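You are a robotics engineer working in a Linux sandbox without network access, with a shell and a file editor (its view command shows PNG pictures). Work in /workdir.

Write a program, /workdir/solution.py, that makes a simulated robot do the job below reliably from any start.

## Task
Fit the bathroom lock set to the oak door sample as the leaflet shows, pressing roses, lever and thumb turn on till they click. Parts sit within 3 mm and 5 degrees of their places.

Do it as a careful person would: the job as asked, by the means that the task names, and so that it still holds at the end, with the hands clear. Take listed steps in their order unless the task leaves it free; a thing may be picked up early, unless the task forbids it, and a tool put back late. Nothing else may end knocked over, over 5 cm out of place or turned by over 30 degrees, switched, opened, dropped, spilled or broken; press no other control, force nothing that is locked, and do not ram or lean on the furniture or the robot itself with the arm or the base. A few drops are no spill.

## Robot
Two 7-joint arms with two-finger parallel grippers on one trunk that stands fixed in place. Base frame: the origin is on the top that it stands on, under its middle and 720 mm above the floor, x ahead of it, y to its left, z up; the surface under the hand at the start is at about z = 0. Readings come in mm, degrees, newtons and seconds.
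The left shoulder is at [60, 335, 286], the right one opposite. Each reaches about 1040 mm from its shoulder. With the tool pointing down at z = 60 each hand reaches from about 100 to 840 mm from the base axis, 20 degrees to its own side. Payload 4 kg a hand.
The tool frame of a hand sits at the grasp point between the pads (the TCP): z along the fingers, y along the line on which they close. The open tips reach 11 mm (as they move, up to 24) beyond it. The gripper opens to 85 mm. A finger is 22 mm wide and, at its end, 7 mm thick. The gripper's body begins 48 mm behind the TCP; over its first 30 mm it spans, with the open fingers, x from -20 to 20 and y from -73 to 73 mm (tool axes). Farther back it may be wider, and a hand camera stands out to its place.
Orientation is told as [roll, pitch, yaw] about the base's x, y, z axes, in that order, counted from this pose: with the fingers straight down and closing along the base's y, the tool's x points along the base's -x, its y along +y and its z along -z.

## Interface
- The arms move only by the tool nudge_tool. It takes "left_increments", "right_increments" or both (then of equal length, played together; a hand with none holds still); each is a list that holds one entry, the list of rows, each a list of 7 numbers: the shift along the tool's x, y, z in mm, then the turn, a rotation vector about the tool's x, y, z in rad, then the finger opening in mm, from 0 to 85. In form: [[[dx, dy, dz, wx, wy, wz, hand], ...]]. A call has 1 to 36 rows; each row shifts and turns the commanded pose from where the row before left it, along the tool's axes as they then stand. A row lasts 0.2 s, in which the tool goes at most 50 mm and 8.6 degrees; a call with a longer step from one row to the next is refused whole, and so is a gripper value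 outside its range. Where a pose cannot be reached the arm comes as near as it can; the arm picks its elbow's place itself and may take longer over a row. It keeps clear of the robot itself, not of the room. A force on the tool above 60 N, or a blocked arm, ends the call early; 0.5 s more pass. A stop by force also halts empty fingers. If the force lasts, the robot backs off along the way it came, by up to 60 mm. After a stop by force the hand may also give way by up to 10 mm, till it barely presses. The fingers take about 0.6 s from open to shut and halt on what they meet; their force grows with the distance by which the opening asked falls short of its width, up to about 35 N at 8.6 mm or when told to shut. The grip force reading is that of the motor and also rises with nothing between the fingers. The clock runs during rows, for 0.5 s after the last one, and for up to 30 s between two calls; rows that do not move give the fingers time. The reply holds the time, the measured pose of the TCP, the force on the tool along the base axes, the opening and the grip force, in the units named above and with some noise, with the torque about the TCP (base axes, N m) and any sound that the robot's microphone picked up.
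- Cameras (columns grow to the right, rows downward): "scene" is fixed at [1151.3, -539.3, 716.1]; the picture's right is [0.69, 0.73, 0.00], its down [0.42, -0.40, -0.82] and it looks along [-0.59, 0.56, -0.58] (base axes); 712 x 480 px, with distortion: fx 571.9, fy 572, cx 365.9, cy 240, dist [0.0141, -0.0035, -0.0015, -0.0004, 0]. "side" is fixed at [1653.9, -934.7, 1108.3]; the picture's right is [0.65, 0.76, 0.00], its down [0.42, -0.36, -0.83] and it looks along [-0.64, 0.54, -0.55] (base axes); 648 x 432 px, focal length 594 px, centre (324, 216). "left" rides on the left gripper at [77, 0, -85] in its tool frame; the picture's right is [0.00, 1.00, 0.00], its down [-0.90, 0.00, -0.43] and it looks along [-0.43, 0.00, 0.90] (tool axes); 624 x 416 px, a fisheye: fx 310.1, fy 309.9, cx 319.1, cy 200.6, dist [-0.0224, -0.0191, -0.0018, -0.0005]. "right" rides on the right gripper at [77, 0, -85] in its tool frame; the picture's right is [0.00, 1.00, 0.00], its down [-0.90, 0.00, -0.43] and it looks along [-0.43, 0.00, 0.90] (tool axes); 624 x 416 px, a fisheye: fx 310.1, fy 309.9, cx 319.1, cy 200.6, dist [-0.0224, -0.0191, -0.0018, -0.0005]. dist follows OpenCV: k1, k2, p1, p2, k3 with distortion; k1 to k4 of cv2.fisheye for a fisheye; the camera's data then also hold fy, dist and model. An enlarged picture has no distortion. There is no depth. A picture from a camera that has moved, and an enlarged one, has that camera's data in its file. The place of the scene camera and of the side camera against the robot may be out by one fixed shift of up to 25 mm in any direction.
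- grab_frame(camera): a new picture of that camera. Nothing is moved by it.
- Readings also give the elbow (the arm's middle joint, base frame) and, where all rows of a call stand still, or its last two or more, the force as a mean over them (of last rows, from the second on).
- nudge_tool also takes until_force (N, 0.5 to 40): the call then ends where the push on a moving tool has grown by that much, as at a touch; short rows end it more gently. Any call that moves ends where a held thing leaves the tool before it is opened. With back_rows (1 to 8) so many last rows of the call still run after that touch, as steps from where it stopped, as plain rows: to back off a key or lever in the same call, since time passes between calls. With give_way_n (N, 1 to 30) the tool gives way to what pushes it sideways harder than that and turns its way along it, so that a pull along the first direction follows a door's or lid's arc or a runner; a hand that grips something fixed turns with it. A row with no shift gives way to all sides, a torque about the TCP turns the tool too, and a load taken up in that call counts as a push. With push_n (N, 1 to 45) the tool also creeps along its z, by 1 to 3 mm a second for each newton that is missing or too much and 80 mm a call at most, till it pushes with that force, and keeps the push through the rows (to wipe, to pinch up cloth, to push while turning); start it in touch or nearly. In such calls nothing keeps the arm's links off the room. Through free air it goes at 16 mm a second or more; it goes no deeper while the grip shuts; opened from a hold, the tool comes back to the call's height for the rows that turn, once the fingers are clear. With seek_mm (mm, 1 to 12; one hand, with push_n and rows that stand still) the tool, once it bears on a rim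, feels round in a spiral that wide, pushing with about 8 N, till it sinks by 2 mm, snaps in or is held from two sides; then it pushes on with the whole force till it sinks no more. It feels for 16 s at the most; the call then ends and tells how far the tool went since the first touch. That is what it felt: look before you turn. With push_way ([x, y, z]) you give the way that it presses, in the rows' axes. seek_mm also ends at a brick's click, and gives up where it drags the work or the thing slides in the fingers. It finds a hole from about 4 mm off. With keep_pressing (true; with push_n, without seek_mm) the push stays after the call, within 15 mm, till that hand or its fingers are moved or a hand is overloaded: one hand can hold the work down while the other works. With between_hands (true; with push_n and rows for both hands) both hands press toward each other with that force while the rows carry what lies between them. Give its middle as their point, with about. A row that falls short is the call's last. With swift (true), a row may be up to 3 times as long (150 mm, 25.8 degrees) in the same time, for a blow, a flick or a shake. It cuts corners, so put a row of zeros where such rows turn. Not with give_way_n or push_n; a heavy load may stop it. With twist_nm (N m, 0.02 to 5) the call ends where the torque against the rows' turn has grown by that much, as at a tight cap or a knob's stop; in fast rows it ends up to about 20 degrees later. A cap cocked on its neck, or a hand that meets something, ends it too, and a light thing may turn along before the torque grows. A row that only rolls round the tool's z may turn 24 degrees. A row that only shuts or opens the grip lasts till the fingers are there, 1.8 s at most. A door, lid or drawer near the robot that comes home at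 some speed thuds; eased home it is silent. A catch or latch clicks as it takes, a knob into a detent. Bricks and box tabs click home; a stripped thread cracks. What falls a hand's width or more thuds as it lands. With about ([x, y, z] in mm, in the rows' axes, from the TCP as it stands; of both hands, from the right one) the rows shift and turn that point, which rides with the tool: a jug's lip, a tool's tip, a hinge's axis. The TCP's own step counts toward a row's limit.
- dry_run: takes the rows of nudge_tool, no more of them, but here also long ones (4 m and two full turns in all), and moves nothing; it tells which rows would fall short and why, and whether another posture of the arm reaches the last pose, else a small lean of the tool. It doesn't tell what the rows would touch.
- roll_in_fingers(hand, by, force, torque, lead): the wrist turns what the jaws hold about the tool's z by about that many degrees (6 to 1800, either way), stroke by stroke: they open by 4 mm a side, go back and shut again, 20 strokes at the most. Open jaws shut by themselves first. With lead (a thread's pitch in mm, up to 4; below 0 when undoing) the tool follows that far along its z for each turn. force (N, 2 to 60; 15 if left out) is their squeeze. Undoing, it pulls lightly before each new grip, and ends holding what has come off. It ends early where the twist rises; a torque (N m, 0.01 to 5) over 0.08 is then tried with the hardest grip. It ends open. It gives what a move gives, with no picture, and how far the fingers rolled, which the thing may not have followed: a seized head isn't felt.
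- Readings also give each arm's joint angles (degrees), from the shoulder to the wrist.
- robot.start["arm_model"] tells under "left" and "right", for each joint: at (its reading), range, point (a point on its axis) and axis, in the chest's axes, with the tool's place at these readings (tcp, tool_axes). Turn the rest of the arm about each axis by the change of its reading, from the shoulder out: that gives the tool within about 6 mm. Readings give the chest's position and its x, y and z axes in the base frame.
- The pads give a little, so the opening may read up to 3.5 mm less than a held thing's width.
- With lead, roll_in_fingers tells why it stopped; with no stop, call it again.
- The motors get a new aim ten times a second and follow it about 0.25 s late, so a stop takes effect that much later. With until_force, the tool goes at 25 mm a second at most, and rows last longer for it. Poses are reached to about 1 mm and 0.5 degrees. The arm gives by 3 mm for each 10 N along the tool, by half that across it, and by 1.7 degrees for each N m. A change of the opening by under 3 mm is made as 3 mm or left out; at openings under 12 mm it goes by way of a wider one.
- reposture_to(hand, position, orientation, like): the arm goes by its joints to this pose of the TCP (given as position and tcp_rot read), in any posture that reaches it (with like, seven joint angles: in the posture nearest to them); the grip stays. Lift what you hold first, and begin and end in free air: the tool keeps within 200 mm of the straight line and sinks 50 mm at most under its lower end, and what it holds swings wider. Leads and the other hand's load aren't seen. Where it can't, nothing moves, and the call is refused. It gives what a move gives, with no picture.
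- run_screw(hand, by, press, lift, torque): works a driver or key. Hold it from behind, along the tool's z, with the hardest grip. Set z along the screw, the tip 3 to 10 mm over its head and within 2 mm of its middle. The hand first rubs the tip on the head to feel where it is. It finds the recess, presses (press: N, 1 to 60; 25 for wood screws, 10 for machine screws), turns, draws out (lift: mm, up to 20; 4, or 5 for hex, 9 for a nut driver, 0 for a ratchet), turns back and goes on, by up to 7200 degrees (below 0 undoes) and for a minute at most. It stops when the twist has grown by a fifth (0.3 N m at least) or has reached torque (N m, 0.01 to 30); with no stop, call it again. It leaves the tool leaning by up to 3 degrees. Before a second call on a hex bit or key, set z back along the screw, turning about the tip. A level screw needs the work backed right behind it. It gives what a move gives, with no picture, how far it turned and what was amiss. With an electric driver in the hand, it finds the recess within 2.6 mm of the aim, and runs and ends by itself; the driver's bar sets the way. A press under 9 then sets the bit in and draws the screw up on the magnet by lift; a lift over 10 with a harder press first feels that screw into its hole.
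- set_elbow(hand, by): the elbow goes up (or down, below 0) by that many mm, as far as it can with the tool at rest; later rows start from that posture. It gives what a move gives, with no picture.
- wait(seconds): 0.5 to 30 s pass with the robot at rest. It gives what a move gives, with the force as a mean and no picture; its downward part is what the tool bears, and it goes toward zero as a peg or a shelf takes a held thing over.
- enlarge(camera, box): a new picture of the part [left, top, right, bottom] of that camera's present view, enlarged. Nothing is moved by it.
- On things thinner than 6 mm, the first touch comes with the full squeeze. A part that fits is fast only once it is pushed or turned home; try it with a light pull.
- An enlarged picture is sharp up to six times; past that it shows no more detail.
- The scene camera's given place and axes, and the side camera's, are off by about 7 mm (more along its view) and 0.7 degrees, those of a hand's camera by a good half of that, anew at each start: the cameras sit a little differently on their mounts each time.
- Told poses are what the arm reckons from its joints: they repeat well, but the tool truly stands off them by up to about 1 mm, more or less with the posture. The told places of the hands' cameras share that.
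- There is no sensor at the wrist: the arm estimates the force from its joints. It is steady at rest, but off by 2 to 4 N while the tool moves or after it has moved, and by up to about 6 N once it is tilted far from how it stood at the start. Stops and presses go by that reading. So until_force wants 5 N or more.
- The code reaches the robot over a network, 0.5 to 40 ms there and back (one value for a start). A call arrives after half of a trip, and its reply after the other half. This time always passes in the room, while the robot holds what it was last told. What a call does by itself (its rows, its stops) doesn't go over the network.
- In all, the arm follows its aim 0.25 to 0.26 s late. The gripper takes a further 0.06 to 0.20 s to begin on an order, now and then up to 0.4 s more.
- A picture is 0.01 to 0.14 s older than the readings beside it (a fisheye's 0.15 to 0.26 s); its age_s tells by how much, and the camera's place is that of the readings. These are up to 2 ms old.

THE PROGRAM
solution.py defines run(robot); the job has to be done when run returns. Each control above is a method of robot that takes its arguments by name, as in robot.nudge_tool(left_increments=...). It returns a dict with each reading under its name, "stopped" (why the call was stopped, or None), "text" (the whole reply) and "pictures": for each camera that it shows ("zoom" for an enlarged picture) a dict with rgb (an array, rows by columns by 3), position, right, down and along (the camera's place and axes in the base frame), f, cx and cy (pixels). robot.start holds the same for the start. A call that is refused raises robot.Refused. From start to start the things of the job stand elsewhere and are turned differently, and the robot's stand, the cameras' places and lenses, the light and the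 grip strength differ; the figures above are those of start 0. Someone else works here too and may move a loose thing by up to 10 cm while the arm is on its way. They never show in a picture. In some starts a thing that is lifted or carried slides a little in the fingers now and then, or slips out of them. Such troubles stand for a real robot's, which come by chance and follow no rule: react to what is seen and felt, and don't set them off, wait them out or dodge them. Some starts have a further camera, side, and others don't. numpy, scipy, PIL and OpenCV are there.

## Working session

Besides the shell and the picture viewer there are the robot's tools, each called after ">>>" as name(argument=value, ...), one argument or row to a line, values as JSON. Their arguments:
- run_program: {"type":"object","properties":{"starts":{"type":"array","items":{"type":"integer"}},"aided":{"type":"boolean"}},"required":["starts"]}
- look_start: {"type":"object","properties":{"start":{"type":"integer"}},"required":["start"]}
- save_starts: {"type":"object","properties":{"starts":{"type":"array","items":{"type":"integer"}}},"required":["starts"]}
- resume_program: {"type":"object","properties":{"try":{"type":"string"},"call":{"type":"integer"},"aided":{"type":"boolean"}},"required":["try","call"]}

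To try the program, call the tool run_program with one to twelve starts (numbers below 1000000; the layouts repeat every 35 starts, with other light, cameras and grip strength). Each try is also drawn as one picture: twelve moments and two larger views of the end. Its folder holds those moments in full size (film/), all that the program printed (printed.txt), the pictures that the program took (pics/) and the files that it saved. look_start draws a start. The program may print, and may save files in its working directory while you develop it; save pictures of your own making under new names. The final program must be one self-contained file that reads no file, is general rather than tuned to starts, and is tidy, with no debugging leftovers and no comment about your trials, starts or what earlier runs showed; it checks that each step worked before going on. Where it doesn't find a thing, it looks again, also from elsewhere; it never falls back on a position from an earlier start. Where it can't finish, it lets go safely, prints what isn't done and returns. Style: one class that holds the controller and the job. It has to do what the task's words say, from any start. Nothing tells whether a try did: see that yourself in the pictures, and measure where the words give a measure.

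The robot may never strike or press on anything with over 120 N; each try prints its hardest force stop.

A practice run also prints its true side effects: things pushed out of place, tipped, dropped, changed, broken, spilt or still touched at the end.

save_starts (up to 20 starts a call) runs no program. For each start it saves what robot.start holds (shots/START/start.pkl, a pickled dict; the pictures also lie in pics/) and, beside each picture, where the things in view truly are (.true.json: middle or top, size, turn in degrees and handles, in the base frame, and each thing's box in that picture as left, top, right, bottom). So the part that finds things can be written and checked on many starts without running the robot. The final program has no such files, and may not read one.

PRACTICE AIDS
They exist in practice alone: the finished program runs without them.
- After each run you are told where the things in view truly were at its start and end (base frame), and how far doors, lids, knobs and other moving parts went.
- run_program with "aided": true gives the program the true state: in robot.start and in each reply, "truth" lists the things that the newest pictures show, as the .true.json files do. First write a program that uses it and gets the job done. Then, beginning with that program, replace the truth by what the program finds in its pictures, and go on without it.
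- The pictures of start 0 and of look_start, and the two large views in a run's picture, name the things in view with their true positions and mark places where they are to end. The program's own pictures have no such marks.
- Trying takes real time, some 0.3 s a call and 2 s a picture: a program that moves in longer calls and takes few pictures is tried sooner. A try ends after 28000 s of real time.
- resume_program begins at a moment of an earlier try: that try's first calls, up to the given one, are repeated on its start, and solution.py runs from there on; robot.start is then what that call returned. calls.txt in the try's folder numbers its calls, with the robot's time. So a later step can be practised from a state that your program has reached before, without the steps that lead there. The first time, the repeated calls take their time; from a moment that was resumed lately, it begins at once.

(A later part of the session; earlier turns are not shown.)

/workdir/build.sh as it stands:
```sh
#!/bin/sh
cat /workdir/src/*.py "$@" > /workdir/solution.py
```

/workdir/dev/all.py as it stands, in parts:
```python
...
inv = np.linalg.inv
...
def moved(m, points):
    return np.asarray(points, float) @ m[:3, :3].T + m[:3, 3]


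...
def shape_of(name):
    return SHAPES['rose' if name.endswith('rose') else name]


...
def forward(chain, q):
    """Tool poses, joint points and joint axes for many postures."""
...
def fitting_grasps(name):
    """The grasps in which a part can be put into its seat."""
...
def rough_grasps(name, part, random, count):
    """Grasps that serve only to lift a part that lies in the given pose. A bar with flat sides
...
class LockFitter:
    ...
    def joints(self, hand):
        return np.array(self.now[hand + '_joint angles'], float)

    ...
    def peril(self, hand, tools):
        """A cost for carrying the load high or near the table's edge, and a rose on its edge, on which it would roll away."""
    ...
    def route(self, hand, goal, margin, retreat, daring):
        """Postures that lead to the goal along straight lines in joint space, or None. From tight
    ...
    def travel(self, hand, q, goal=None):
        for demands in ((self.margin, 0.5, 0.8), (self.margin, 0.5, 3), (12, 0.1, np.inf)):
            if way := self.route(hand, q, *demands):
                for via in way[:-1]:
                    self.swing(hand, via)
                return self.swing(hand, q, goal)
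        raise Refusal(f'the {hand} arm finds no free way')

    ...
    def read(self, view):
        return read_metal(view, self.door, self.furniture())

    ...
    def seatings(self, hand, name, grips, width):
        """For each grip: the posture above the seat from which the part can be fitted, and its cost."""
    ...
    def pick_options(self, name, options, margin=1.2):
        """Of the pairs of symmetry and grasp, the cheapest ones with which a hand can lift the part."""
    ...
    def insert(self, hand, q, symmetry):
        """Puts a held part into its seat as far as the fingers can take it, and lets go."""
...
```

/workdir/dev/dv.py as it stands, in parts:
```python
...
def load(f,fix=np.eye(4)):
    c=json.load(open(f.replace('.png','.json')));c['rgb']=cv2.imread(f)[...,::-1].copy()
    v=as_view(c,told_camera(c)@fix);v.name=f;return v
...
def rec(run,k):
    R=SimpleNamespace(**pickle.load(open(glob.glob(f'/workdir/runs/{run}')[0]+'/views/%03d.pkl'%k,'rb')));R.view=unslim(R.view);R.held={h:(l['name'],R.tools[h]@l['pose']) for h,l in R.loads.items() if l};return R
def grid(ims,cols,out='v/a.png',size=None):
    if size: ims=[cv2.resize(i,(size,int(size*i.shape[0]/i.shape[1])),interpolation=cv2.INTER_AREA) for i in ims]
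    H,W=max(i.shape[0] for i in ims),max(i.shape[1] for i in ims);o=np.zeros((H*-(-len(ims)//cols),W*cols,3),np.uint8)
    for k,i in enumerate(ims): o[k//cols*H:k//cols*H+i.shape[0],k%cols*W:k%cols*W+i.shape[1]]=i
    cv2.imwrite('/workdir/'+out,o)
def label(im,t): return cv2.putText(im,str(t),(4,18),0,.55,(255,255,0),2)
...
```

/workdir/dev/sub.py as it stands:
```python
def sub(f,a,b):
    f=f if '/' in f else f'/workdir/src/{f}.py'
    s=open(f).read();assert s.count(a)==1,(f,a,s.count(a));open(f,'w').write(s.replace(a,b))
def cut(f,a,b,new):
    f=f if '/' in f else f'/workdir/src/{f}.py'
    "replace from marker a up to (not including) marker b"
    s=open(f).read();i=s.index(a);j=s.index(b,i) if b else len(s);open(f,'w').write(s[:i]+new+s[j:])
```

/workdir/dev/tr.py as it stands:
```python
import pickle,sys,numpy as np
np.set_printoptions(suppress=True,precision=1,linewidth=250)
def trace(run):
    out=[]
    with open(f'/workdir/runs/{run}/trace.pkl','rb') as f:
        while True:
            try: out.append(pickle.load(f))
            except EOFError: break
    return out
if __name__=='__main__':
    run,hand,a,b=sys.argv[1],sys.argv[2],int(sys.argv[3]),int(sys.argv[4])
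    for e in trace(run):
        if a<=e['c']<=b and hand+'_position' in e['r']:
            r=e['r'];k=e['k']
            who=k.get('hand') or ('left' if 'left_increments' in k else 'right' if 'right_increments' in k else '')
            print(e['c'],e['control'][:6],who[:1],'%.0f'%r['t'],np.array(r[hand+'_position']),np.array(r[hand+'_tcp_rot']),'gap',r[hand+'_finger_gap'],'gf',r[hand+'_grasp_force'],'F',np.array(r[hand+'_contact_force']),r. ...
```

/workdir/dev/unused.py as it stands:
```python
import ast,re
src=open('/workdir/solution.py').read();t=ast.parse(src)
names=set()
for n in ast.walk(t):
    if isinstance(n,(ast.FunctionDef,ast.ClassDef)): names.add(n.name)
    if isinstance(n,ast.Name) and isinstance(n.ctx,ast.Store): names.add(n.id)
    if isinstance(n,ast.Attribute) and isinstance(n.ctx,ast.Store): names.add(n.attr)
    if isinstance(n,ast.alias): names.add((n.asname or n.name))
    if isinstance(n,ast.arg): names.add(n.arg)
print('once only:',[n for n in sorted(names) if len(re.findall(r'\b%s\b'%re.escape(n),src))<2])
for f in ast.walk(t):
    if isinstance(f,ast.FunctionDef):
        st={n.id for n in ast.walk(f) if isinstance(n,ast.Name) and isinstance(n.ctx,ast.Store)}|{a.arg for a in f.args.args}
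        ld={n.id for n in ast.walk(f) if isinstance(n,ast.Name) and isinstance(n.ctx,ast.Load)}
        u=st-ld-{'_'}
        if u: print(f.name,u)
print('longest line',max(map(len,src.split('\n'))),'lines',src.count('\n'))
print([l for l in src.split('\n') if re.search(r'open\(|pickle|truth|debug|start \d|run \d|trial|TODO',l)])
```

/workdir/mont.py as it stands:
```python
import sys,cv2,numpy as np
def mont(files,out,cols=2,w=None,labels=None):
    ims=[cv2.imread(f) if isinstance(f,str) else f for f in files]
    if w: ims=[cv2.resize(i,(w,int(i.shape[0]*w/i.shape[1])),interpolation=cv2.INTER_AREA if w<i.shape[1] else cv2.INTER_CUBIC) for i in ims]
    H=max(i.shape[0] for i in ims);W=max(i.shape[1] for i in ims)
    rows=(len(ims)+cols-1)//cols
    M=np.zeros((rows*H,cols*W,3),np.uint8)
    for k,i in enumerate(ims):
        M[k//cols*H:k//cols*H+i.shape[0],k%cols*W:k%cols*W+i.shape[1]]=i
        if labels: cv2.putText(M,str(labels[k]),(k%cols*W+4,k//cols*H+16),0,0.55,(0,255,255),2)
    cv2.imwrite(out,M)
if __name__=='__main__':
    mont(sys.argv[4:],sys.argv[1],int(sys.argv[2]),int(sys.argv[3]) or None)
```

```bash
cd /workdir; export OMP_NUM_THREADS=1 OPENBLAS_NUM_THREADS=1; cat dev/fake.py | head -40; cat dev/resume.py; cat > dev/t63.py <<'E'
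import sys;sys.path.insert(0,'/workdir/dev')
exec(open('/workdir/dev/dv.py').read())
from tr import trace
def at(run,state,call=None):
    S=pickle.load(open(f'/workdir/runs/{run}/state{state}.pkl','rb'))
    s=LockFitter.__new__(LockFitter);vars(s).update(S);s.now=[e for e in trace(run) if e['c']<=(call or state) and 'left_position' in e['r']][-1]['r'];return s
if __name__=='__main__':
    s=at('051_start112',120);h='right';load=s.loads[h];print(s.chains[h].low,s.chains[h].high)
    grips=np.array([inv(load.pose)]);q,c=s.seatings(h,'bolt',grips,load.width);print(s.joints(h),q,c)
    for dare in (0.8,0.8,1.5,1.5,2.2,3):
        t=time.time();way=s.route(h,q[0],s.margin,0.5,dare)
        if way:
            Q=np.concatenate([np.linspace(a,b,15) for a,b in zip([s.joints(h)]+way,way)]);T=forward(s.chains[h],Q)[0]
            print(dare,'%.1fs'%(time.time()-t),len(way),'peril %.1f'%s.peril(h,T).max(),moved(inv(s.door),T[::5,:3,3]).round().tolist())
        else: print(dare,None,'%.1fs'%(time.time()-t))
    s=at('051_start112',101,108);s.parts['bolt']=rec('051_start112',27).parts['bolt']
    fitting=fitting_grasps('bolt')
    for p in s.pick_options('bolt',product(shape_of('bolt').symmetries,fitting))[:8]: print(p.hand,'%.1f'%p.cost,p.q.round(),'g %.1f'%p.grasp.cost)
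    for p in s.pick_options('bolt',[(np.eye(4),g) for g in rough_grasps('bolt',s.parts['bolt'],s.random,1200)])[:5]: print('rough',p.hand,'%.1f'%p.cost,p.q.round(),'g %.1f'%p.grasp.cost)
E
python3 dev/t63.py
```

```text
# kinematic stand-in for the robot: checks planning code without pictures
class Fake:
    class Refused(Exception): pass
    def __init__(s,st):
        s.start=pickle.load(open(f'/workdir/shots/{st%35}/start.pkl','rb'));s.r={k:v for k,v in s.start.items() if k!='pictures'}
        s.ch={h:arm_chain(s.start['arm_model'][h],s.start['chest position']) for h in HANDS};s.n=0;s.worst=1e9
    def put(s,h,q,M):
        s.r=dict(s.r);s.r[h+'_joint angles']=list(q);s.r[h+'_position']=M[:3,3].tolist();s.r[h+'_tcp_rot']=euler_angles(M@DOWN);s.r['stopped']=None;return s.r
    def reposture_to(s,hand,position,orientation,like):
        M=pose(position,Rotation.from_euler('xyz',orientation,degrees=True).as_matrix())@DOWN
        dt=np.abs(np.array(like)-s.r[hand+'_joint angles']).max()/20+.8;s.n+=1
        r=s.put(hand,like,M);r['t']+=dt;return r
    def wait(s,seconds): s.r=dict(s.r,t=s.r['t']+seconds+.5);return s.r
    def nudge_tool(s,**k):
        h=[h for h in HANDS if h+'_increments' in k][0];rows=k[h+'_increments'][0];assert len(rows)<=36
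        M=pose(s.r[h+'_position'],Rotation.from_euler('xyz',s.r[h+'_tcp_rot'],degrees=True).as_matrix())@DOWN;q=np.array([s.r[h+'_joint angles']])
        for r in rows:
            assert norm(r[:3])<=50 and norm(r[3:6])<=.15
            M=M@twist(np.r_[r[:3],np.degrees(r[3:6])]);q,ok=inverse(s.ch[h],M[None],q,4,False)
            if not ok[0]: print('   !! row out of reach',q)
        r=s.put(h,q[0],M);r[h+'_finger_gap']=rows[-1][6];r['t']+=.2*len(rows)+.5;return r


def restore(robot, path):
    d = pickle.load(open(path, 'rb')); s = Debug.__new__(Debug); s.__dict__.update(d); s.robot, s.now = robot, robot.start
    def unslim(d):
        v = SimpleNamespace(**d); v.rgb = cv2.imdecode(d['rgb'], 1); v.blurs = {}; return v
    s.cameras = {n: unslim(v) for n, v in d['cameras'].items()}; s.depth = 0
    for k, v in dict(globals().get('NEW_FIELDS', {})).items(): s.__dict__.setdefault(k, v)
    return s
def carry_on(s):
    s.get_bearings = lambda: None
    done = list(s.fitted); real = s.fit_part
    s.fit_part = lambda n: None if n in done else real(n)
    s.save = lambda: None
    s.work()
def run(robot):
    try: exec(open('/workdir/dev/snippet.py').read(), dict(globals(), robot=robot))
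    except Exception: print(traceback.format_exc()[-1500:])
[-175. -126. -175.    2. -175. -117. -175.] [175. 126. 175. 145. 175. 117. 175.]
[ 86.1  46.8  25.2  74.3 152.7 -78.7 -49.6] [[  41.8   48.2    5.4   69.     4.8   69.7 -129.8]] [1.7]
0.8 None 0.8s
0.8 0.8s 3 peril 2.7 [[-326.0, 120.0, 131.0], [-259.0, 142.0, 127.0], [-182.0, 155.0, 127.0], [-115.0, 155.0, 130.0], [-43.0, 129.0, 133.0], [28.0, 83.0, 146.0], [81.0, 33.0, 164.0], [236.0, 58.0, 261.0], [219.0, -75.0, 193.0]]
1.5 1.0s 2 peril 3.1 [[-326.0, 120.0, 131.0], [-147.0, 127.0, 135.0], [45.0, 59.0, 155.0], [184.0, -55.0, 183.0], [322.0, 7.0, 300.0], [271.0, -96.0, 216.0]]
1.5 1.1s 2 peril 3.0 [[-326.0, 120.0, 131.0], [-137.0, 157.0, 143.0], [119.0, 33.0, 178.0], [251.0, -213.0, 190.0], [306.0, -212.0, 209.0], [209.0, -161.0, 151.0]]
2.2 0.6s 2 peril 3.8 [[-326.0, 120.0, 131.0], [-273.0, 173.0, 134.0], [-161.0, 202.0, 155.0], [-42.0, 179.0, 172.0], [191.0, 129.0, 222.0], [198.0, -29.0, 162.0]]
3 0.2s 2 peril 4.3 [[-326.0, 120.0, 131.0], [-216.0, 273.0, 137.0], [30.0, 261.0, 170.0], [188.0, 89.0, 150.0], [212.0, -7.0, 150.0], [141.0, -66.0, 121.0]]
right 3.2 [ 63.  55.  -6.  59. -12.  86. 122.] g 1.4
right 3.6 [ 62.  55.  -6.  59. -12.  86. 122.] g 2.0
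right 4.2 [ 62.  56.  -6.  58. -12.  86. 123.] g 2.8
right 4.4 [ 65.  55.  -2.  59. -16.  86. -55.] g 2.9
right 4.9 [ 64.  55.  -2.  59. -16.  86. -55.] g 3.5
right 5.4 [ 64.  55.  -2.  58. -16.  87. -55.] g 4.3
right 5.9 [ 82.  50.  23.  68. 154. -81. -50.] g 0.7
right 6.0 [ 82.  50.  23.  68. 154. -81. -50.] g 1.3
rough right 2.2 [ 83.  44.   7.  76.  -3.  68. -69.] g 0.4
rough right 2.3 [ 86.  43.   8.  78.   2.  65. -73.] g 1.3
rough right 2.4 [ 84.  43.   7.  77.  -2.  67. -70.] g 0.3
rough right 2.5 [ 82.  44.   7.  75.  -1.  68. -68.] g 0.9
rough right 2.6 [ 63.  56.  -2.  57. -16.  88. -55.] g 1.7
```

```bash
cd /workdir; export OMP_NUM_THREADS=1 OPENBLAS_NUM_THREADS=1; cat > /tmp/e.py <<'E'
exec(open('/workdir/dev/sub.py').read())
sub('50_robot','''        for demands in ((self.margin, 0.5, 0.8), (self.margin, 0.5, 3), (12, 0.1, np.inf)):
''','''        """Goes to the posture by the safest way that can be found."""
        darings = (0.8, 0.8, 0.9, 1.1, 1.3, 1.6, 2, 3) if self.loads[hand] else (1, 1)
        for demands in [(self.margin, 0.5, daring) for daring in darings] + [(12, 0.1, 2), (12, 0.1, np.inf)]:
''')
E
python3 /tmp/e.py; ./build.sh; python3 dev/unused.py; timeout 550 python3 dev/sim.py 22 12 2>&1 | cut -c1-120
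for s in 109 111 113; do grep -v 'feel\|slide_in\|REFUSED' runs/051_start$s/log.txt | cut -c1-150 | grep -B3 -A1 '!! \(grip\|align\)' ; echo; done | head -50
```

```text
once only: ['__init__']
longest line 142 lines 2443
[]
The lock set is fitted.
22 T=565 cpu=34 | latch: r c1.5/0.0 lean18 1s <3.2> put_down[6,0s] | latch: l c3.9/0.0 lean6 0s <3.2> <1.6> w0.9 push[14
The lock set is fitted.
12 T=564 cpu=35 | latch: l c0.5/0.0 lean4 0s <2.2> w0.8 push[16,0s] | bolt: r c0.6/0.0 lean4 0s <0.6> w0.8 push[16,0s] |
 674 c342   check_load left  sup 181/334 56/214 change [-0.2 -0.5 -0.1 -0.  -0.6  0. ] gap 51.7 
 674 c342  find_lugs left v66-67 
 693 c350    check_load left  sup 207/331 66/186 change [-0.2  0.1 -0.2 -0.   0.4 -0. ] gap 51.3 
 693 c350   !! align left first rose it has shifted in the fingers
 700 c352  !! insert left it has shifted in the fingers
 719 c361   check_load left  sup 181/328 42/214 change [-0.  -0.3  0.4 -0.  -0.3 -0. ] gap 51.3 
 719 c361  find_lugs left v70-71 
 738 c369    check_load left  sup 195/324 67/170 change [-0.1  0.9  0.1 -0.1  0.5 -0. ] gap 50.5 
 738 c369   !! align left first rose it has shifted in the fingers
 745 c371  !! insert left it has shifted in the fingers

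 503 c261   check_load right  sup 177/338 60/206 change [ 1.  -0.1  0.1  0.4  0.5 -0. ] gap 51.6 
 503 c261  find_lugs right v49-50 
 528 c271    check_load right  sup 182/330 113/215 change [ 0.2  0.3 -0.3 -0.  -0.3  0. ] gap 51.1 
 528 c271   !! align right first rose it has shifted in the fingers
 535 c273  !! insert right it has shifted in the fingers

 588 c295 fit_part first rose v46-54 
 596 c301  locate second rose v55-56 sc0.99  
 596 c301  plan_pick second rose  right cost 0.2 lean 0 w52 open 70 fits True
 610 c309   !! grip right second rose the fingers did not get it
 611 c310  !! pick second rose the fingers did not get it
```

>>> run_program(
  starts=[116,117,118,119,120,121,122,123,124,125,126,127],
)

```text
start 116: the program ran to its end; ended at 1384 s after 655 calls; force stops 0; side effects: none; picture: runs/052_start116/film.png
truly, at the start (base frame, mm): tubular latch middle [434.0, -48.0, 11.0], turned 153.0 degrees; thick spindle middle [155.0, 115.0, 46.0], turned 0.0 degrees; tubular bolt middle [427.0, 217.0, 10.0], turned 62.0 degrees; thin spindle middle [155.0, 50.0, 42.0], turned 0.0 degrees; door rose middle [608.0, 31.0, 9.0], turned 106.0 degrees; door rose middle [674.0, -93.0, 9.0], turned 143.0 degrees; lever handle middle [813.0, 132.0, 24.0], turned 87.0 degrees; thumb turn middle [856.0, 16.0, 10.0], turned 45.0 degrees; step ladder middle [480.0, 650.0, 175.0], turned 90.0 degrees; lock set leaflet middle [815.0, 303.0, 133.0], turned -3.0 degrees
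truly, at the end (base frame, mm): tubular latch middle [435.0, 81.0, 44.0], turned 1.0 degrees; thick spindle middle [435.0, 107.0, 52.0], turned -90.0 degrees; tubular bolt middle [520.0, 85.0, 44.0], turned 0.0 degrees; thin spindle middle [520.0, 107.0, 48.0], turned -90.0 degrees; door rose middle [520.0, 107.0, 66.0], turned -179.0 degrees; door rose middle [435.0, 107.0, 66.0], turned 180.0 degrees; lever handle middle [435.0, 159.0, 95.0], turned 0.0 degrees; thumb turn middle [520.0, 107.0, 87.0], turned 0.0 degrees; step ladder middle [480.0, 650.0, 175.0], turned 90.0 degrees
latch: the latch has slipped out of the fingers
thin spindle: the thin spindle has slipped out of the fingers
first rose: the first rose has slipped out of the fingers
thumb turn: the fingers did not get it
The lock set is fitted.

start 117: the program ran to its end; ended at 941 s after 463 calls; force stops 0; side effects: none; picture: runs/052_start117/film.png
truly, at the start (base frame, mm): tubular latch middle [326.0, -121.0, 11.0], turned 23.0 degrees; thick spindle middle [155.0, 115.0, 46.0], turned 0.0 degrees; tubular bolt middle [487.0, -43.0, 10.0], turned -155.0 degrees; thin spindle middle [155.0, 50.0, 42.0], turned 0.0 degrees; door rose middle [789.0, -28.0, 9.0], turned 120.0 degrees; door rose middle [579.0, -22.0, 9.0], turned 108.0 degrees; lever handle middle [688.0, 116.0, 24.0], turned -160.0 degrees; thumb turn middle [417.0, -5.0, 10.0], turned 30.0 degrees; step ladder middle [480.0, 650.0, 175.0], turned 90.0 degrees
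truly, at the end (base frame, mm): tubular latch middle [435.0, 81.0, 44.0], turned 0.0 degrees; thick spindle middle [435.0, 107.0, 52.0], turned -90.0 degrees; tubular bolt middle [520.0, 86.0, 44.0], turned 0.0 degrees; thin spindle middle [520.0, 107.0, 48.0], turned 90.0 degrees; door rose middle [520.0, 107.0, 66.0], turned 0.0 degrees; door rose middle [435.0, 107.0, 66.0], turned -180.0 degrees; lever handle middle [435.0, 159.0, 95.0], turned 0.0 degrees; thumb turn middle [520.0, 107.0, 87.0], turned 180.0 degrees; step ladder middle [480.0, 650.0, 175.0], turned 90.0 degrees
The lock set is fitted.

start 118: the program ran to its end; ended at 951 s after 470 calls; force stops 0; side effects: none; picture: runs/052_start118/film.png
truly, at the start (base frame, mm): tubular latch middle [267.0, -180.0, 11.0], turned -69.0 degrees; thick spindle middle [155.0, 115.0, 46.0], turned 0.0 degrees; tubular bolt middle [277.0, 265.0, 10.0], turned -4.0 degrees; thin spindle middle [155.0, 50.0, 42.0], turned 0.0 degrees; door rose middle [532.0, -57.0, 9.0], turned -18.0 degrees; door rose middle [618.0, -59.0, 9.0], turned 100.0 degrees; lever handle middle [795.0, 120.0, 17.0], turned 89.0 degrees; thumb turn middle [645.0, 75.0, 24.0], turned -90.0 degrees; step ladder middle [480.0, 650.0, 175.0], turned 90.0 degrees; lock set leaflet middle [835.0, 304.0, 133.0], turned 4.0 degrees
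truly, at the end (base frame, mm): tubular latch middle [435.0, 81.0, 44.0], turned 0.0 degrees; thick spindle middle [435.0, 107.0, 52.0], turned -90.0 degrees; tubular bolt middle [520.0, 85.0, 44.0], turned 0.0 degrees; thin spindle middle [520.0, 107.0, 48.0], turned 90.0 degrees; door rose middle [435.0, 107.0, 66.0], turned 0.0 degrees; door rose middle [520.0, 107.0, 66.0], turned 0.0 degrees; lever handle middle [435.0, 159.0, 95.0], turned 0.0 degrees; thumb turn middle [520.0, 107.0, 87.0], turned -179.0 degrees; step ladder middle [480.0, 650.0, 175.0], turned 90.0 degrees
The lock set is fitted.

start 119: the program ran to its end; ended at 1119 s after 560 calls; force stops 0; side effects: none; picture: runs/052_start119/film.png
truly, at the start (base frame, mm): tubular latch middle [385.0, -119.0, 11.0], turned -85.0 degrees; thick spindle middle [155.0, 115.0, 46.0], turned 0.0 degrees; tubular bolt middle [65.0, 139.0, 10.0], turned -28.0 degrees; thin spindle middle [155.0, 50.0, 42.0], turned 0.0 degrees; door rose middle [507.0, -26.0, 9.0], turned 46.0 degrees; door rose middle [474.0, 207.0, 9.0], turned 12.0 degrees; lever handle middle [754.0, 130.0, 24.0], turned 100.0 degrees; thumb turn middle [727.0, -36.0, 10.0], turned -132.0 degrees; lock set leaflet middle [748.0, 305.0, 133.0], turned -1.0 degrees; step ladder middle [480.0, 650.0, 175.0], turned 90.0 degrees
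truly, at the end (base frame, mm): tubular latch middle [435.0, 81.0, 44.0], turned 0.0 degrees; thick spindle middle [435.0, 107.0, 52.0], turned -90.0 degrees; tubular bolt middle [520.0, 85.0, 44.0], turned 0.0 degrees; thin spindle middle [520.0, 107.0, 48.0], turned 90.0 degrees; door rose middle [435.0, 107.0, 66.0], turned 0.0 degrees; door rose middle [520.0, 107.0, 66.0], turned 0.0 degrees; lever handle middle [435.0, 159.0, 95.0], turned 0.0 degrees; thumb turn middle [520.0, 107.0, 87.0], turned 0.0 degrees
lever: it does not show in the fingers
lever: it does not show in the fingers
lever: it does not show in the fingers
lever: it is no longer where it was
The lock set is fitted.

start 120: the program ran to its end; ended at 954 s after 489 calls; force stops 0; side effects: none; picture: runs/052_start120/film.png
truly, at the start (base frame, mm): tubular latch middle [347.0, -164.0, 11.0], turned 119.0 degrees; thick spindle middle [155.0, 115.0, 46.0], turned 0.0 degrees; tubular bolt middle [326.0, 193.0, 10.0], turned 2.0 degrees; thin spindle middle [155.0, 50.0, 42.0], turned 0.0 degrees; door rose middle [719.0, -34.0, 9.0], turned -106.0 degrees; door rose middle [398.0, -25.0, 9.0], turned -141.0 degrees; lever handle middle [813.0, 19.0, 17.0], turned 11.0 degrees; thumb turn middle [550.0, -27.0, 10.0], turned -95.0 degrees; step ladder middle [480.0, 650.0, 175.0], turned 90.0 degrees
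truly, at the end (base frame, mm): tubular latch middle [435.0, 81.0, 44.0], turned 0.0 degrees; thick spindle middle [435.0, 107.0, 52.0], turned 0.0 degrees; tubular bolt middle [520.0, 86.0, 44.0], turned 0.0 degrees; thin spindle middle [520.0, 107.0, 48.0], turned 90.0 degrees; door rose middle [520.0, 107.0, 66.0], turned 180.0 degrees; door rose middle [435.0, 107.0, 66.0], turned -1.0 degrees; lever handle middle [435.0, 159.0, 95.0], turned 0.0 degrees; thumb turn middle [520.0, 107.0, 87.0], turned 180.0 degrees
The lock set is fitted.

start 121: the program ran to its end; ended at 1003 s after 493 calls; force stops 0; side effects: none; picture: runs/052_start121/film.png
truly, at the start (base frame, mm): tubular latch middle [240.0, -110.0, 11.0], turned -110.0 degrees; thick spindle middle [155.0, 115.0, 46.0], turned 0.0 degrees; tubular bolt middle [160.0, 291.0, 10.0], turned -163.0 degrees; thin spindle middle [155.0, 50.0, 42.0], turned 0.0 degrees; door rose middle [511.0, -16.0, 9.0], turned -156.0 degrees; door rose middle [547.0, -135.0, 9.0], turned -50.0 degrees; lever handle middle [829.0, 83.0, 24.0], turned 98.0 degrees; thumb turn middle [710.0, 169.0, 13.0], turned 72.0 degrees; step ladder middle [480.0, 650.0, 175.0], turned 90.0 degrees; lock set leaflet middle [841.0, 313.0, 133.0], turned 0.0 degrees
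truly, at the end (base frame, mm): tubular latch middle [435.0, 81.0, 44.0], turned 0.0 degrees; thick spindle middle [435.0, 107.0, 52.0], turned -90.0 degrees; tubular bolt middle [520.0, 85.0, 44.0], turned 0.0 degrees; thin spindle middle [520.0, 107.0, 48.0], turned 90.0 degrees; door rose middle [520.0, 107.0, 66.0], turned 180.0 degrees; door rose middle [435.0, 107.0, 66.0], turned 0.0 degrees; lever handle middle [435.0, 159.0, 95.0], turned 0.0 degrees; thumb turn middle [520.0, 107.0, 87.0], turned 180.0 degrees; step ladder middle [480.0, 650.0, 175.0], turned 90.0 degrees
The lock set is fitted.

start 122: the program ran to its end; ended at 1086 s after 548 calls; force stops 0; side effects: none; picture: runs/052_start122/film.png
truly, at the start (base frame, mm): tubular latch middle [367.0, -127.0, 11.0], turned -46.0 degrees; thick spindle middle [205.0, 115.0, 46.0], turned 0.0 degrees; tubular bolt middle [246.0, 218.0, 10.0], turned 119.0 degrees; thin spindle middle [205.0, 50.0, 42.0], turned 0.0 degrees; door rose middle [577.0, -17.0, 9.0], turned -108.0 degrees; door rose middle [807.0, -55.0, 9.0], turned -82.0 degrees; lever handle middle [802.0, 103.0, 24.0], turned 56.0 degrees; thumb turn middle [681.0, -50.0, 10.0], turned 71.0 degrees; step ladder middle [530.0, 650.0, 175.0], turned 90.0 degrees; lock set leaflet middle [837.0, 297.0, 133.0], turned -1.0 degrees
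truly, at the end (base frame, mm): tubular latch middle [485.0, 81.0, 44.0], turned 0.0 degrees; thick spindle middle [485.0, 107.0, 52.0], turned -90.0 degrees; tubular bolt middle [570.0, 86.0, 44.0], turned 0.0 degrees; thin spindle middle [570.0, 107.0, 48.0], turned 90.0 degrees; door rose middle [570.0, 107.0, 66.0], turned -180.0 degrees; door rose middle [485.0, 107.0, 66.0], turned 0.0 degrees; lever handle middle [485.0, 159.0, 95.0], turned 0.0 degrees; thumb turn middle [570.0, 107.0, 87.0], turned -180.0 degrees
first rose: the first rose has slipped out of the fingers
lever: the lever has slipped out of the fingers
The lock set is fitted.

start 123: the program ran to its end; ended at 989 s after 474 calls; force stops 0; side effects: none; picture: runs/052_start123/film.png
truly, at the start (base frame, mm): tubular latch middle [405.0, 240.0, 11.0], turned 97.0 degrees; thick spindle middle [155.0, 115.0, 46.0], turned 0.0 degrees; tubular bolt middle [261.0, 37.0, 16.0], turned 36.0 degrees; thin spindle middle [155.0, 50.0, 42.0], turned 0.0 degrees; door rose middle [515.0, -113.0, 9.0], turned 114.0 degrees; door rose middle [846.0, 9.0, 10.0], turned 79.0 degrees; lever handle middle [901.0, 103.0, 11.0], turned 70.0 degrees; thumb turn middle [694.0, 112.0, 24.0], turned 65.0 degrees; step ladder middle [480.0, 650.0, 175.0], turned 90.0 degrees
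truly, at the end (base frame, mm): tubular latch middle [435.0, 81.0, 44.0], turned 0.0 degrees; thick spindle middle [435.0, 107.0, 52.0], turned 0.0 degrees; tubular bolt middle [520.0, 86.0, 44.0], turned 0.0 degrees; thin spindle middle [520.0, 107.0, 48.0], turned 90.0 degrees; door rose middle [435.0, 107.0, 66.0], turned -180.0 degrees; door rose middle [520.0, 107.0, 66.0], turned 0.0 degrees; lever handle middle [435.0, 159.0, 95.0], turned 0.0 degrees; thumb turn middle [520.0, 107.0, 87.0], turned -180.0 degrees; step ladder middle [480.0, 650.0, 175.0], turned 90.0 degrees
The lock set is fitted.

start 124: the program ran to its end; ended at 972 s after 490 calls; force stops 0; side effects: none; picture: runs/052_start124/film.png
truly, at the start (base frame, mm): tubular latch middle [311.0, 182.0, 13.0], turned 42.0 degrees; thick spindle middle [155.0, 115.0, 46.0], turned 0.0 degrees; tubular bolt middle [312.0, -51.0, 10.0], turned 119.0 degrees; thin spindle middle [155.0, 50.0, 42.0], turned 0.0 degrees; door rose middle [461.0, -3.0, 9.0], turned 89.0 degrees; door rose middle [560.0, -59.0, 9.0], turned -145.0 degrees; lever handle middle [645.0, 73.0, 24.0], turned -61.0 degrees; thumb turn middle [814.0, 62.0, 24.0], turned 109.0 degrees; step ladder middle [480.0, 650.0, 175.0], turned 90.0 degrees
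truly, at the end (base frame, mm): tubular latch middle [435.0, 81.0, 44.0], turned 0.0 degrees; thick spindle middle [435.0, 107.0, 52.0], turned -90.0 degrees; tubular bolt middle [520.0, 85.0, 44.0], turned 0.0 degrees; thin spindle middle [520.0, 107.0, 48.0], turned 90.0 degrees; door rose middle [520.0, 107.0, 66.0], turned 179.0 degrees; door rose middle [435.0, 107.0, 66.0], turned 180.0 degrees; lever handle middle [435.0, 159.0, 95.0], turned 0.0 degrees; thumb turn middle [520.0, 107.0, 87.0], turned 0.0 degrees; step ladder middle [480.0, 650.0, 175.0], turned 90.0 degrees
first rose: it has shifted in the fingers
The lock set is fitted.

start 125: the program ran to its end; ended at 911 s after 469 calls; force stops 0; side effects: none; picture: runs/052_start125/film.png
truly, at the start (base frame, mm): tubular latch middle [252.0, 99.0, 22.0], turned 122.0 degrees; thick spindle middle [105.0, 115.0, 46.0], turned 0.0 degrees; tubular bolt middle [208.0, 10.0, 13.0], turned 95.0 degrees; thin spindle middle [105.0, 50.0, 42.0], turned 0.0 degrees; door rose middle [307.0, -60.0, 9.0], turned -97.0 degrees; door rose middle [625.0, 120.0, 14.0], turned 0.0 degrees; lever handle middle [445.0, -58.0, 10.0], turned -123.0 degrees; thumb turn middle [845.0, 68.0, 10.0], turned -175.0 degrees
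truly, at the end (base frame, mm): tubular latch middle [385.0, 81.0, 44.0], turned 0.0 degrees; thick spindle middle [385.0, 107.0, 52.0], turned 0.0 degrees; tubular bolt middle [470.0, 86.0, 44.0], turned 0.0 degrees; thin spindle middle [470.0, 107.0, 48.0], turned -90.0 degrees; door rose middle [385.0, 107.0, 66.0], turned -180.0 degrees; door rose middle [470.0, 107.0, 66.0], turned -1.0 degrees; lever handle middle [385.0, 159.0, 95.0], turned 0.0 degrees; thumb turn middle [470.0, 107.0, 87.0], turned -180.0 degrees; step ladder middle [430.0, 650.0, 175.0], turned 90.0 degrees
The lock set is fitted.

start 126: the program ran to its end; ended at 1135 s after 552 calls; force stops 0; side effects: none; picture: runs/052_start126/film.png
truly, at the start (base frame, mm): tubular latch middle [444.0, -70.0, 11.0], turned 175.0 degrees; thick spindle middle [155.0, 115.0, 46.0], turned 0.0 degrees; tubular bolt middle [254.0, 171.0, 13.0], turned 147.0 degrees; thin spindle middle [155.0, 50.0, 42.0], turned 0.0 degrees; door rose middle [630.0, 51.0, 12.0], turned -90.0 degrees; door rose middle [533.0, -141.0, 9.0], turned -11.0 degrees; lever handle middle [789.0, 32.0, 24.0], turned 128.0 degrees; thumb turn middle [683.0, 129.0, 24.0], turned 160.0 degrees; lock set leaflet middle [850.0, 314.0, 133.0], turned 0.0 degrees; step ladder middle [480.0, 650.0, 175.0], turned 90.0 degrees
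truly, at the end (base frame, mm): tubular latch middle [435.0, 81.0, 44.0], turned 0.0 degrees; thick spindle middle [435.0, 107.0, 52.0], turned -90.0 degrees; tubular bolt middle [520.0, 86.0, 44.0], turned 0.0 degrees; thin spindle middle [520.0, 107.0, 48.0], turned 90.0 degrees; door rose middle [520.0, 107.0, 66.0], turned 180.0 degrees; door rose middle [435.0, 107.0, 66.0], turned 0.0 degrees; lever handle middle [435.0, 159.0, 95.0], turned 0.0 degrees; thumb turn middle [520.0, 107.0, 87.0], turned 180.0 degrees; step ladder middle [480.0, 650.0, 175.0], turned 90.0 degrees
thick spindle: the thick spindle has slipped out of the fingers
thick spindle: the thick spindle has slipped out of the fingers
second rose: the second rose has slipped out of the fingers
The lock set is fitted.

start 127: the program ran to its end; ended at 947 s after 481 calls; force stops 0; side effects: none; picture: runs/052_start127/film.png
truly, at the start (base frame, mm): tubular latch middle [232.0, 286.0, 11.0], turned 6.0 degrees; thick spindle middle [120.0, 184.0, 46.0], turned -45.0 degrees; tubular bolt middle [170.0, -100.0, 10.0], turned 98.0 degrees; thin spindle middle [74.0, 138.0, 42.0], turned -45.0 degrees; door rose middle [483.0, 18.0, 9.0], turned -14.0 degrees; door rose middle [284.0, -162.0, 9.0], turned -46.0 degrees; lever handle middle [638.0, -341.0, 10.0], turned 93.0 degrees; thumb turn middle [518.0, -276.0, 24.0], turned -80.0 degrees; step ladder middle [728.0, 332.0, 175.0], turned 45.0 degrees; lock set leaflet middle [757.0, -169.0, 133.0], turned -46.0 degrees
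truly, at the end (base frame, mm): tubular latch middle [294.0, -38.0, 44.0], turned -45.0 degrees; thick spindle middle [313.0, -19.0, 52.0], turned -45.0 degrees; tubular bolt middle [357.0, -95.0, 44.0], turned -45.0 degrees; thin spindle middle [372.0, -80.0, 48.0], turned -135.0 degrees; door rose middle [373.0, -80.0, 66.0], turned -44.0 degrees; door rose middle [313.0, -20.0, 66.0], turned -45.0 degrees; lever handle middle [350.0, 17.0, 95.0], turned -45.0 degrees; thumb turn middle [373.0, -80.0, 87.0], turned 135.0 degrees
The lock set is fitted.
```

```bash
cd /workdir; cmp solution.py runs/052_start116/solution.py && echo same-as-run-052; cat src/*.py | cmp - solution.py && echo same-as-src; rm -rf src_052; cp -r src src_052
grep -n 'open(\|pickle\|truth\|#' solution.py | cut -c1-160; head -30 solution.py; ls runs/052_start119 runs/052_start119/film; ls runs/052_start119/pics | wc -l
```

```text
same-as-run-052
same-as-src
25:# ---------------------------------------------------------------- poses (4 x 4, mm)
88:# ---------------------------------------------------------------- solids and their edges
187:# An edge sample is a row: point, tangent, the two neighbouring normals, radius.
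188:# With a radius it lies on the axis of a rounded surface and shows only as an outline.
249:# ---------------------------------------------------------------- the things, measured in mm
250:# Door axes: origin on the table under the middle of the mortised edge, y into the door.
381:# The robot: its mast and arm columns in the base frame, a hand in the tool frame.
423:# ---------------------------------------------------------------- arm kinematics (degrees)
533:# ---------------------------------------------------------------- pictures
674:# ---------------------------------------------------------------- finding the fixed things
768:# ---------------------------------------------------------------- finding the loose parts
1069:# ---------------------------------------------------------------- grasps (tool poses in a part's axes)
1238:# ---------------------------------------------------------------- the controller and the job
1258:TROUBLES = (Setback, ValueError)  # the latter is what a fit or a search with nothing to go on raises
1278:    # ------------------------------------------------------------ readings
1318:    # ------------------------------------------------------------ what is in the way
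1378:    # ------------------------------------------------------------ moving
1522:    # ------------------------------------------------------------ looking
1795:    # ------------------------------------------------------------ choosing how to hold a part
1916:    # ------------------------------------------------------------ holding
2141:    # ------------------------------------------------------------ fitting a held part
2242:    # ------------------------------------------------------------ pushing a part home with the fingertips
2297:    # ------------------------------------------------------------ the job
"""Fits a bathroom lock set to an oak door sample, in the leaflet's order: latch, bolt, the two spindles,
the two roses, lever and thumb turn.

Everything is found by matching edge models to the pictures of the hands' cameras. Each part is picked up,
passed to the other hand or laid down afresh until the grip suits, lined up with its seat in two views,
slid in by feel, and pushed until it clicks or is felt to be home.
"""
from collections import namedtuple
from contextlib import suppress
from functools import lru_cache
from itertools import product
from operator import itemgetter
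from types import SimpleNamespace

import cv2
import numpy as np
from scipy.spatial.transform import Rotation

X, Y, Z = np.eye(3)
inv = np.linalg.inv
norm = np.linalg.norm
rating = itemgetter(0)


# ---------------------------------------------------------------- poses (4 x 4, mm)

def unit(v):
    v = np.asarray(v, float)
    return v / np.maximum(norm(v, axis=-1, keepdims=True), 1e-9)

runs/052_start119:
calls.txt
film
film.png
pics
printed.txt
solution.py

runs/052_start119/film:
00_0s.png
01_45s.png
02_75s.png
03_147s.png
04_186s.png
05_270s.png
06_341s.png
07_472s.png
08_588s.png
09_826s.png
10_975s.png
11_1119s.png
212
```

View /workdir/runs/052_start126/film.png

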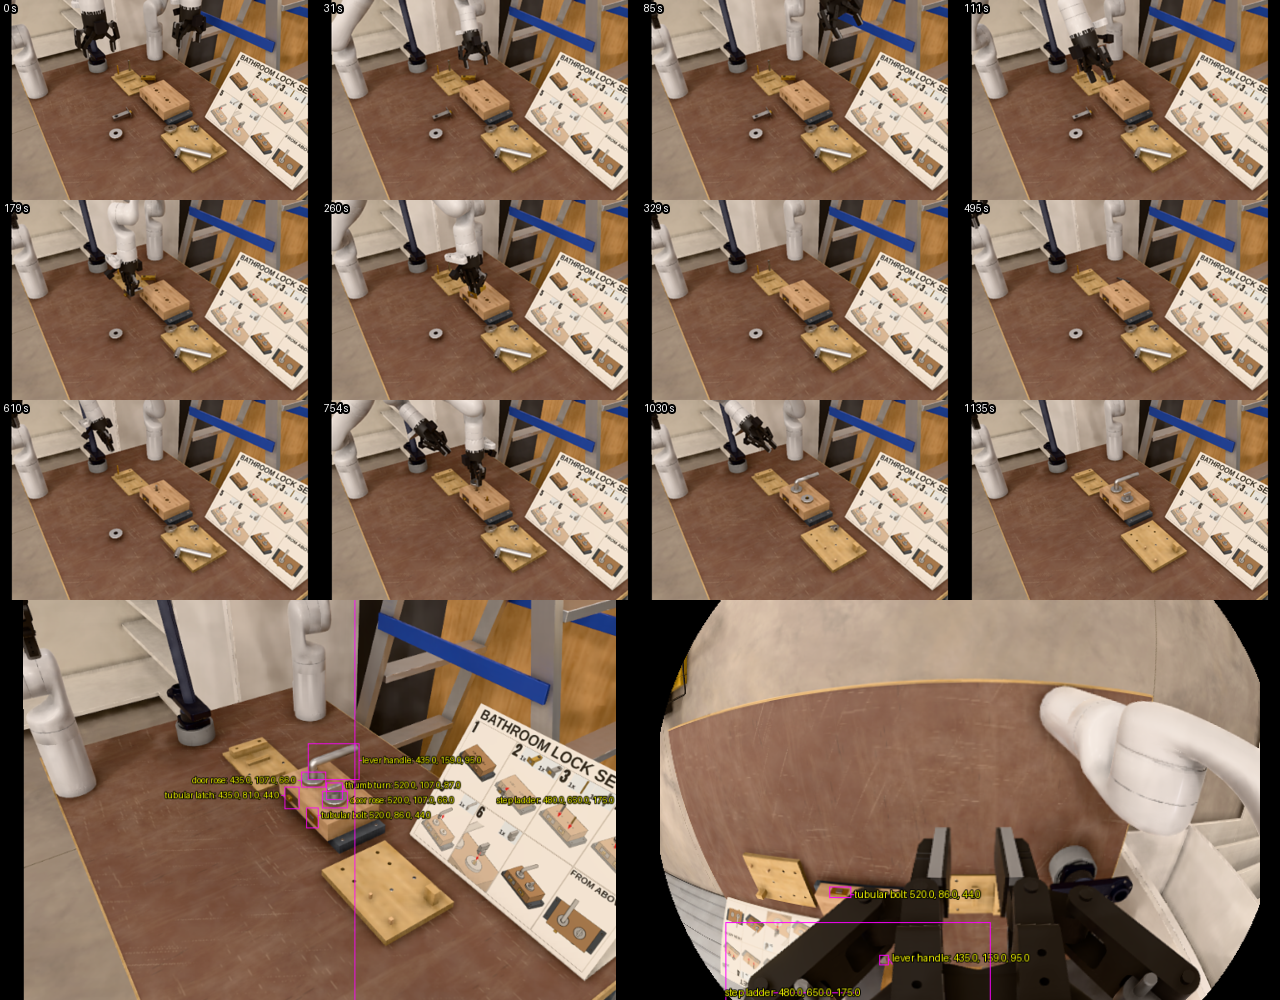

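```bash
cd /workdir; head -3 runs/052_start119/calls.txt | cut -c1-200; ls runs/052_start119/pics | grep png | tr '\n' ' ' | cut -c1-1700; echo; awk '/enlarge/' runs/052_start119/calls.txt | cut -c1-70 | tail -36
```

```text
1 3.4 s reposture_to
2 4.4 s wait
3 4.4 s enlarge
000_left.png 000_right.png 000_scene.png 000_side.png 003_zoom.png 008_zoom.png 012_zoom.png 017_zoom.png 021_zoom.png 026_zoom.png 030_zoom.png 035_zoom.png 040_zoom.png 043_zoom.png 047_zoom.png 051_zoom.png 054_zoom.png 058_zoom.png 063_zoom.png 066_zoom.png 070_zoom.png 072_zoom.png 076_zoom.png 079_zoom.png 085_zoom.png 099_zoom.png 101_zoom.png 105_zoom.png 107_zoom.png 127_zoom.png 130_zoom.png 136_zoom.png 149_zoom.png 151_zoom.png 155_zoom.png 157_zoom.png 176_zoom.png 179_zoom.png 183_zoom.png 196_zoom.png 198_zoom.png 201_zoom.png 203_zoom.png 231_zoom.png 234_zoom.png 238_zoom.png 248_zoom.png 250_zoom.png 254_zoom.png 256_zoom.png 282_zoom.png 285_zoom.png 288_zoom.png 299_zoom.png 301_zoom.png 311_zoom.png 313_zoom.png 316_zoom.png 318_zoom.png 332_zoom.png 335_zoom.png 338_zoom.png 354_zoom.png 356_zoom.png 363_zoom.png 365_zoom.png 369_zoom.png 371_zoom.png 396_zoom.png 400_zoom.png 404_zoom.png 416_zoom.png 418_zoom.png 432_zoom.png 434_zoom.png 444_zoom.png 446_zoom.png 457_zoom.png 459_zoom.png 472_zoom.png 475_zoom.png 480_zoom.png 483_zoom.png 486_zoom.png 490_zoom.png 493_zoom.png 496_zoom.png 498_zoom.png 501_zoom.png 505_zoom.png 508_zoom.png 519_zoom.png 521_zoom.png 535_zoom.png 537_zoom.png 540_zoom.png 542_zoom.png 556_zoom.png 559_zoom.png 563_zoom.png 575_zoom.png 577_zoom.png 593_zoom.png 595_zoom.png 598_zoom.png 600_zoom.png 

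358 730.9 s enlarge
369 753.6 s enlarge
371 754.6 s enlarge
384 791.9 s enlarge
386 793.0 s enlarge
396 813.7 s enlarge
398 814.9 s enlarge
408 835.9 s enlarge
410 837.0 s enlarge
423 861.3 s enlarge
426 865.1 s enlarge
430 878.7 s enlarge
433 882.3 s enlarge
436 889.1 s enlarge
440 895.2 s enlarge
443 898.5 s enlarge
446 902.0 s enlarge
448 905.3 s enlarge
451 919.6 s enlarge
454 924.1 s enlarge
457 930.5 s enlarge
468 949.7 s enlarge
470 950.7 s enlarge
483 983.3 s enlarge
485 984.5 s enlarge
488 992.0 s enlarge
490 993.1 s enlarge
504 1019.1 s enlarge
507 1023.7 s enlarge
510 1029.5 s enlarge
522 1053.9 s enlarge
524 1054.9 s enlarge
538 1087.0 s enlarge
540 1088.2 s enlarge
543 1095.6 s enlarge
545 1096.7 s enlarge
```

```bash
cd /workdir; python3 - <<'E'
exec(open('/workdir/dev/dv.py').read())
grid([label(cv2.resize(cv2.imread('runs/052_start119/pics/%03d_zoom.png'%k),(280,280),interpolation=cv2.INTER_AREA),k) for k in (396,400,404,416,418,434,446,459)],4)
E
```

```text
(no output)
```

View /workdir/v/a.png

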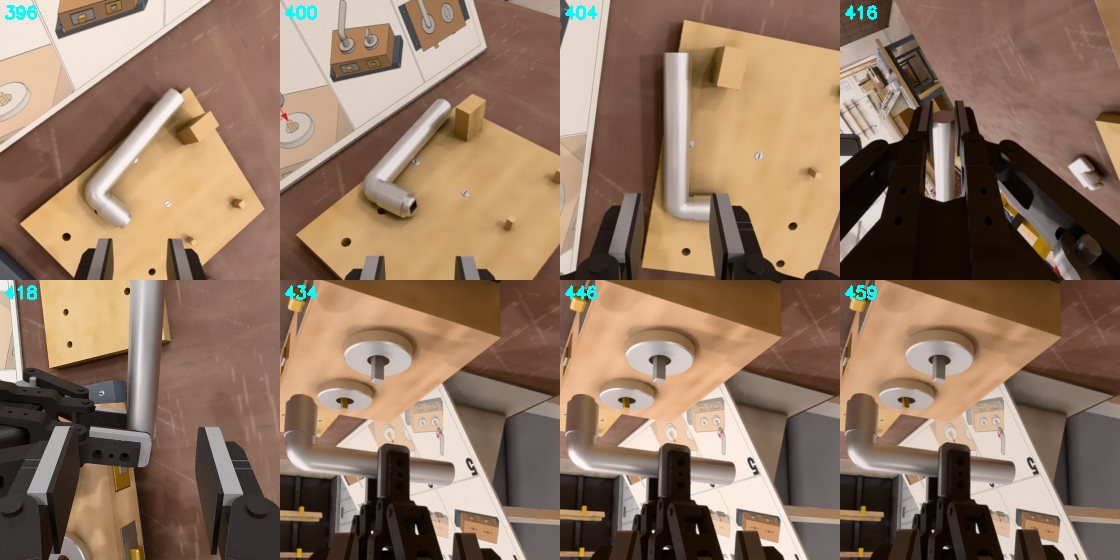

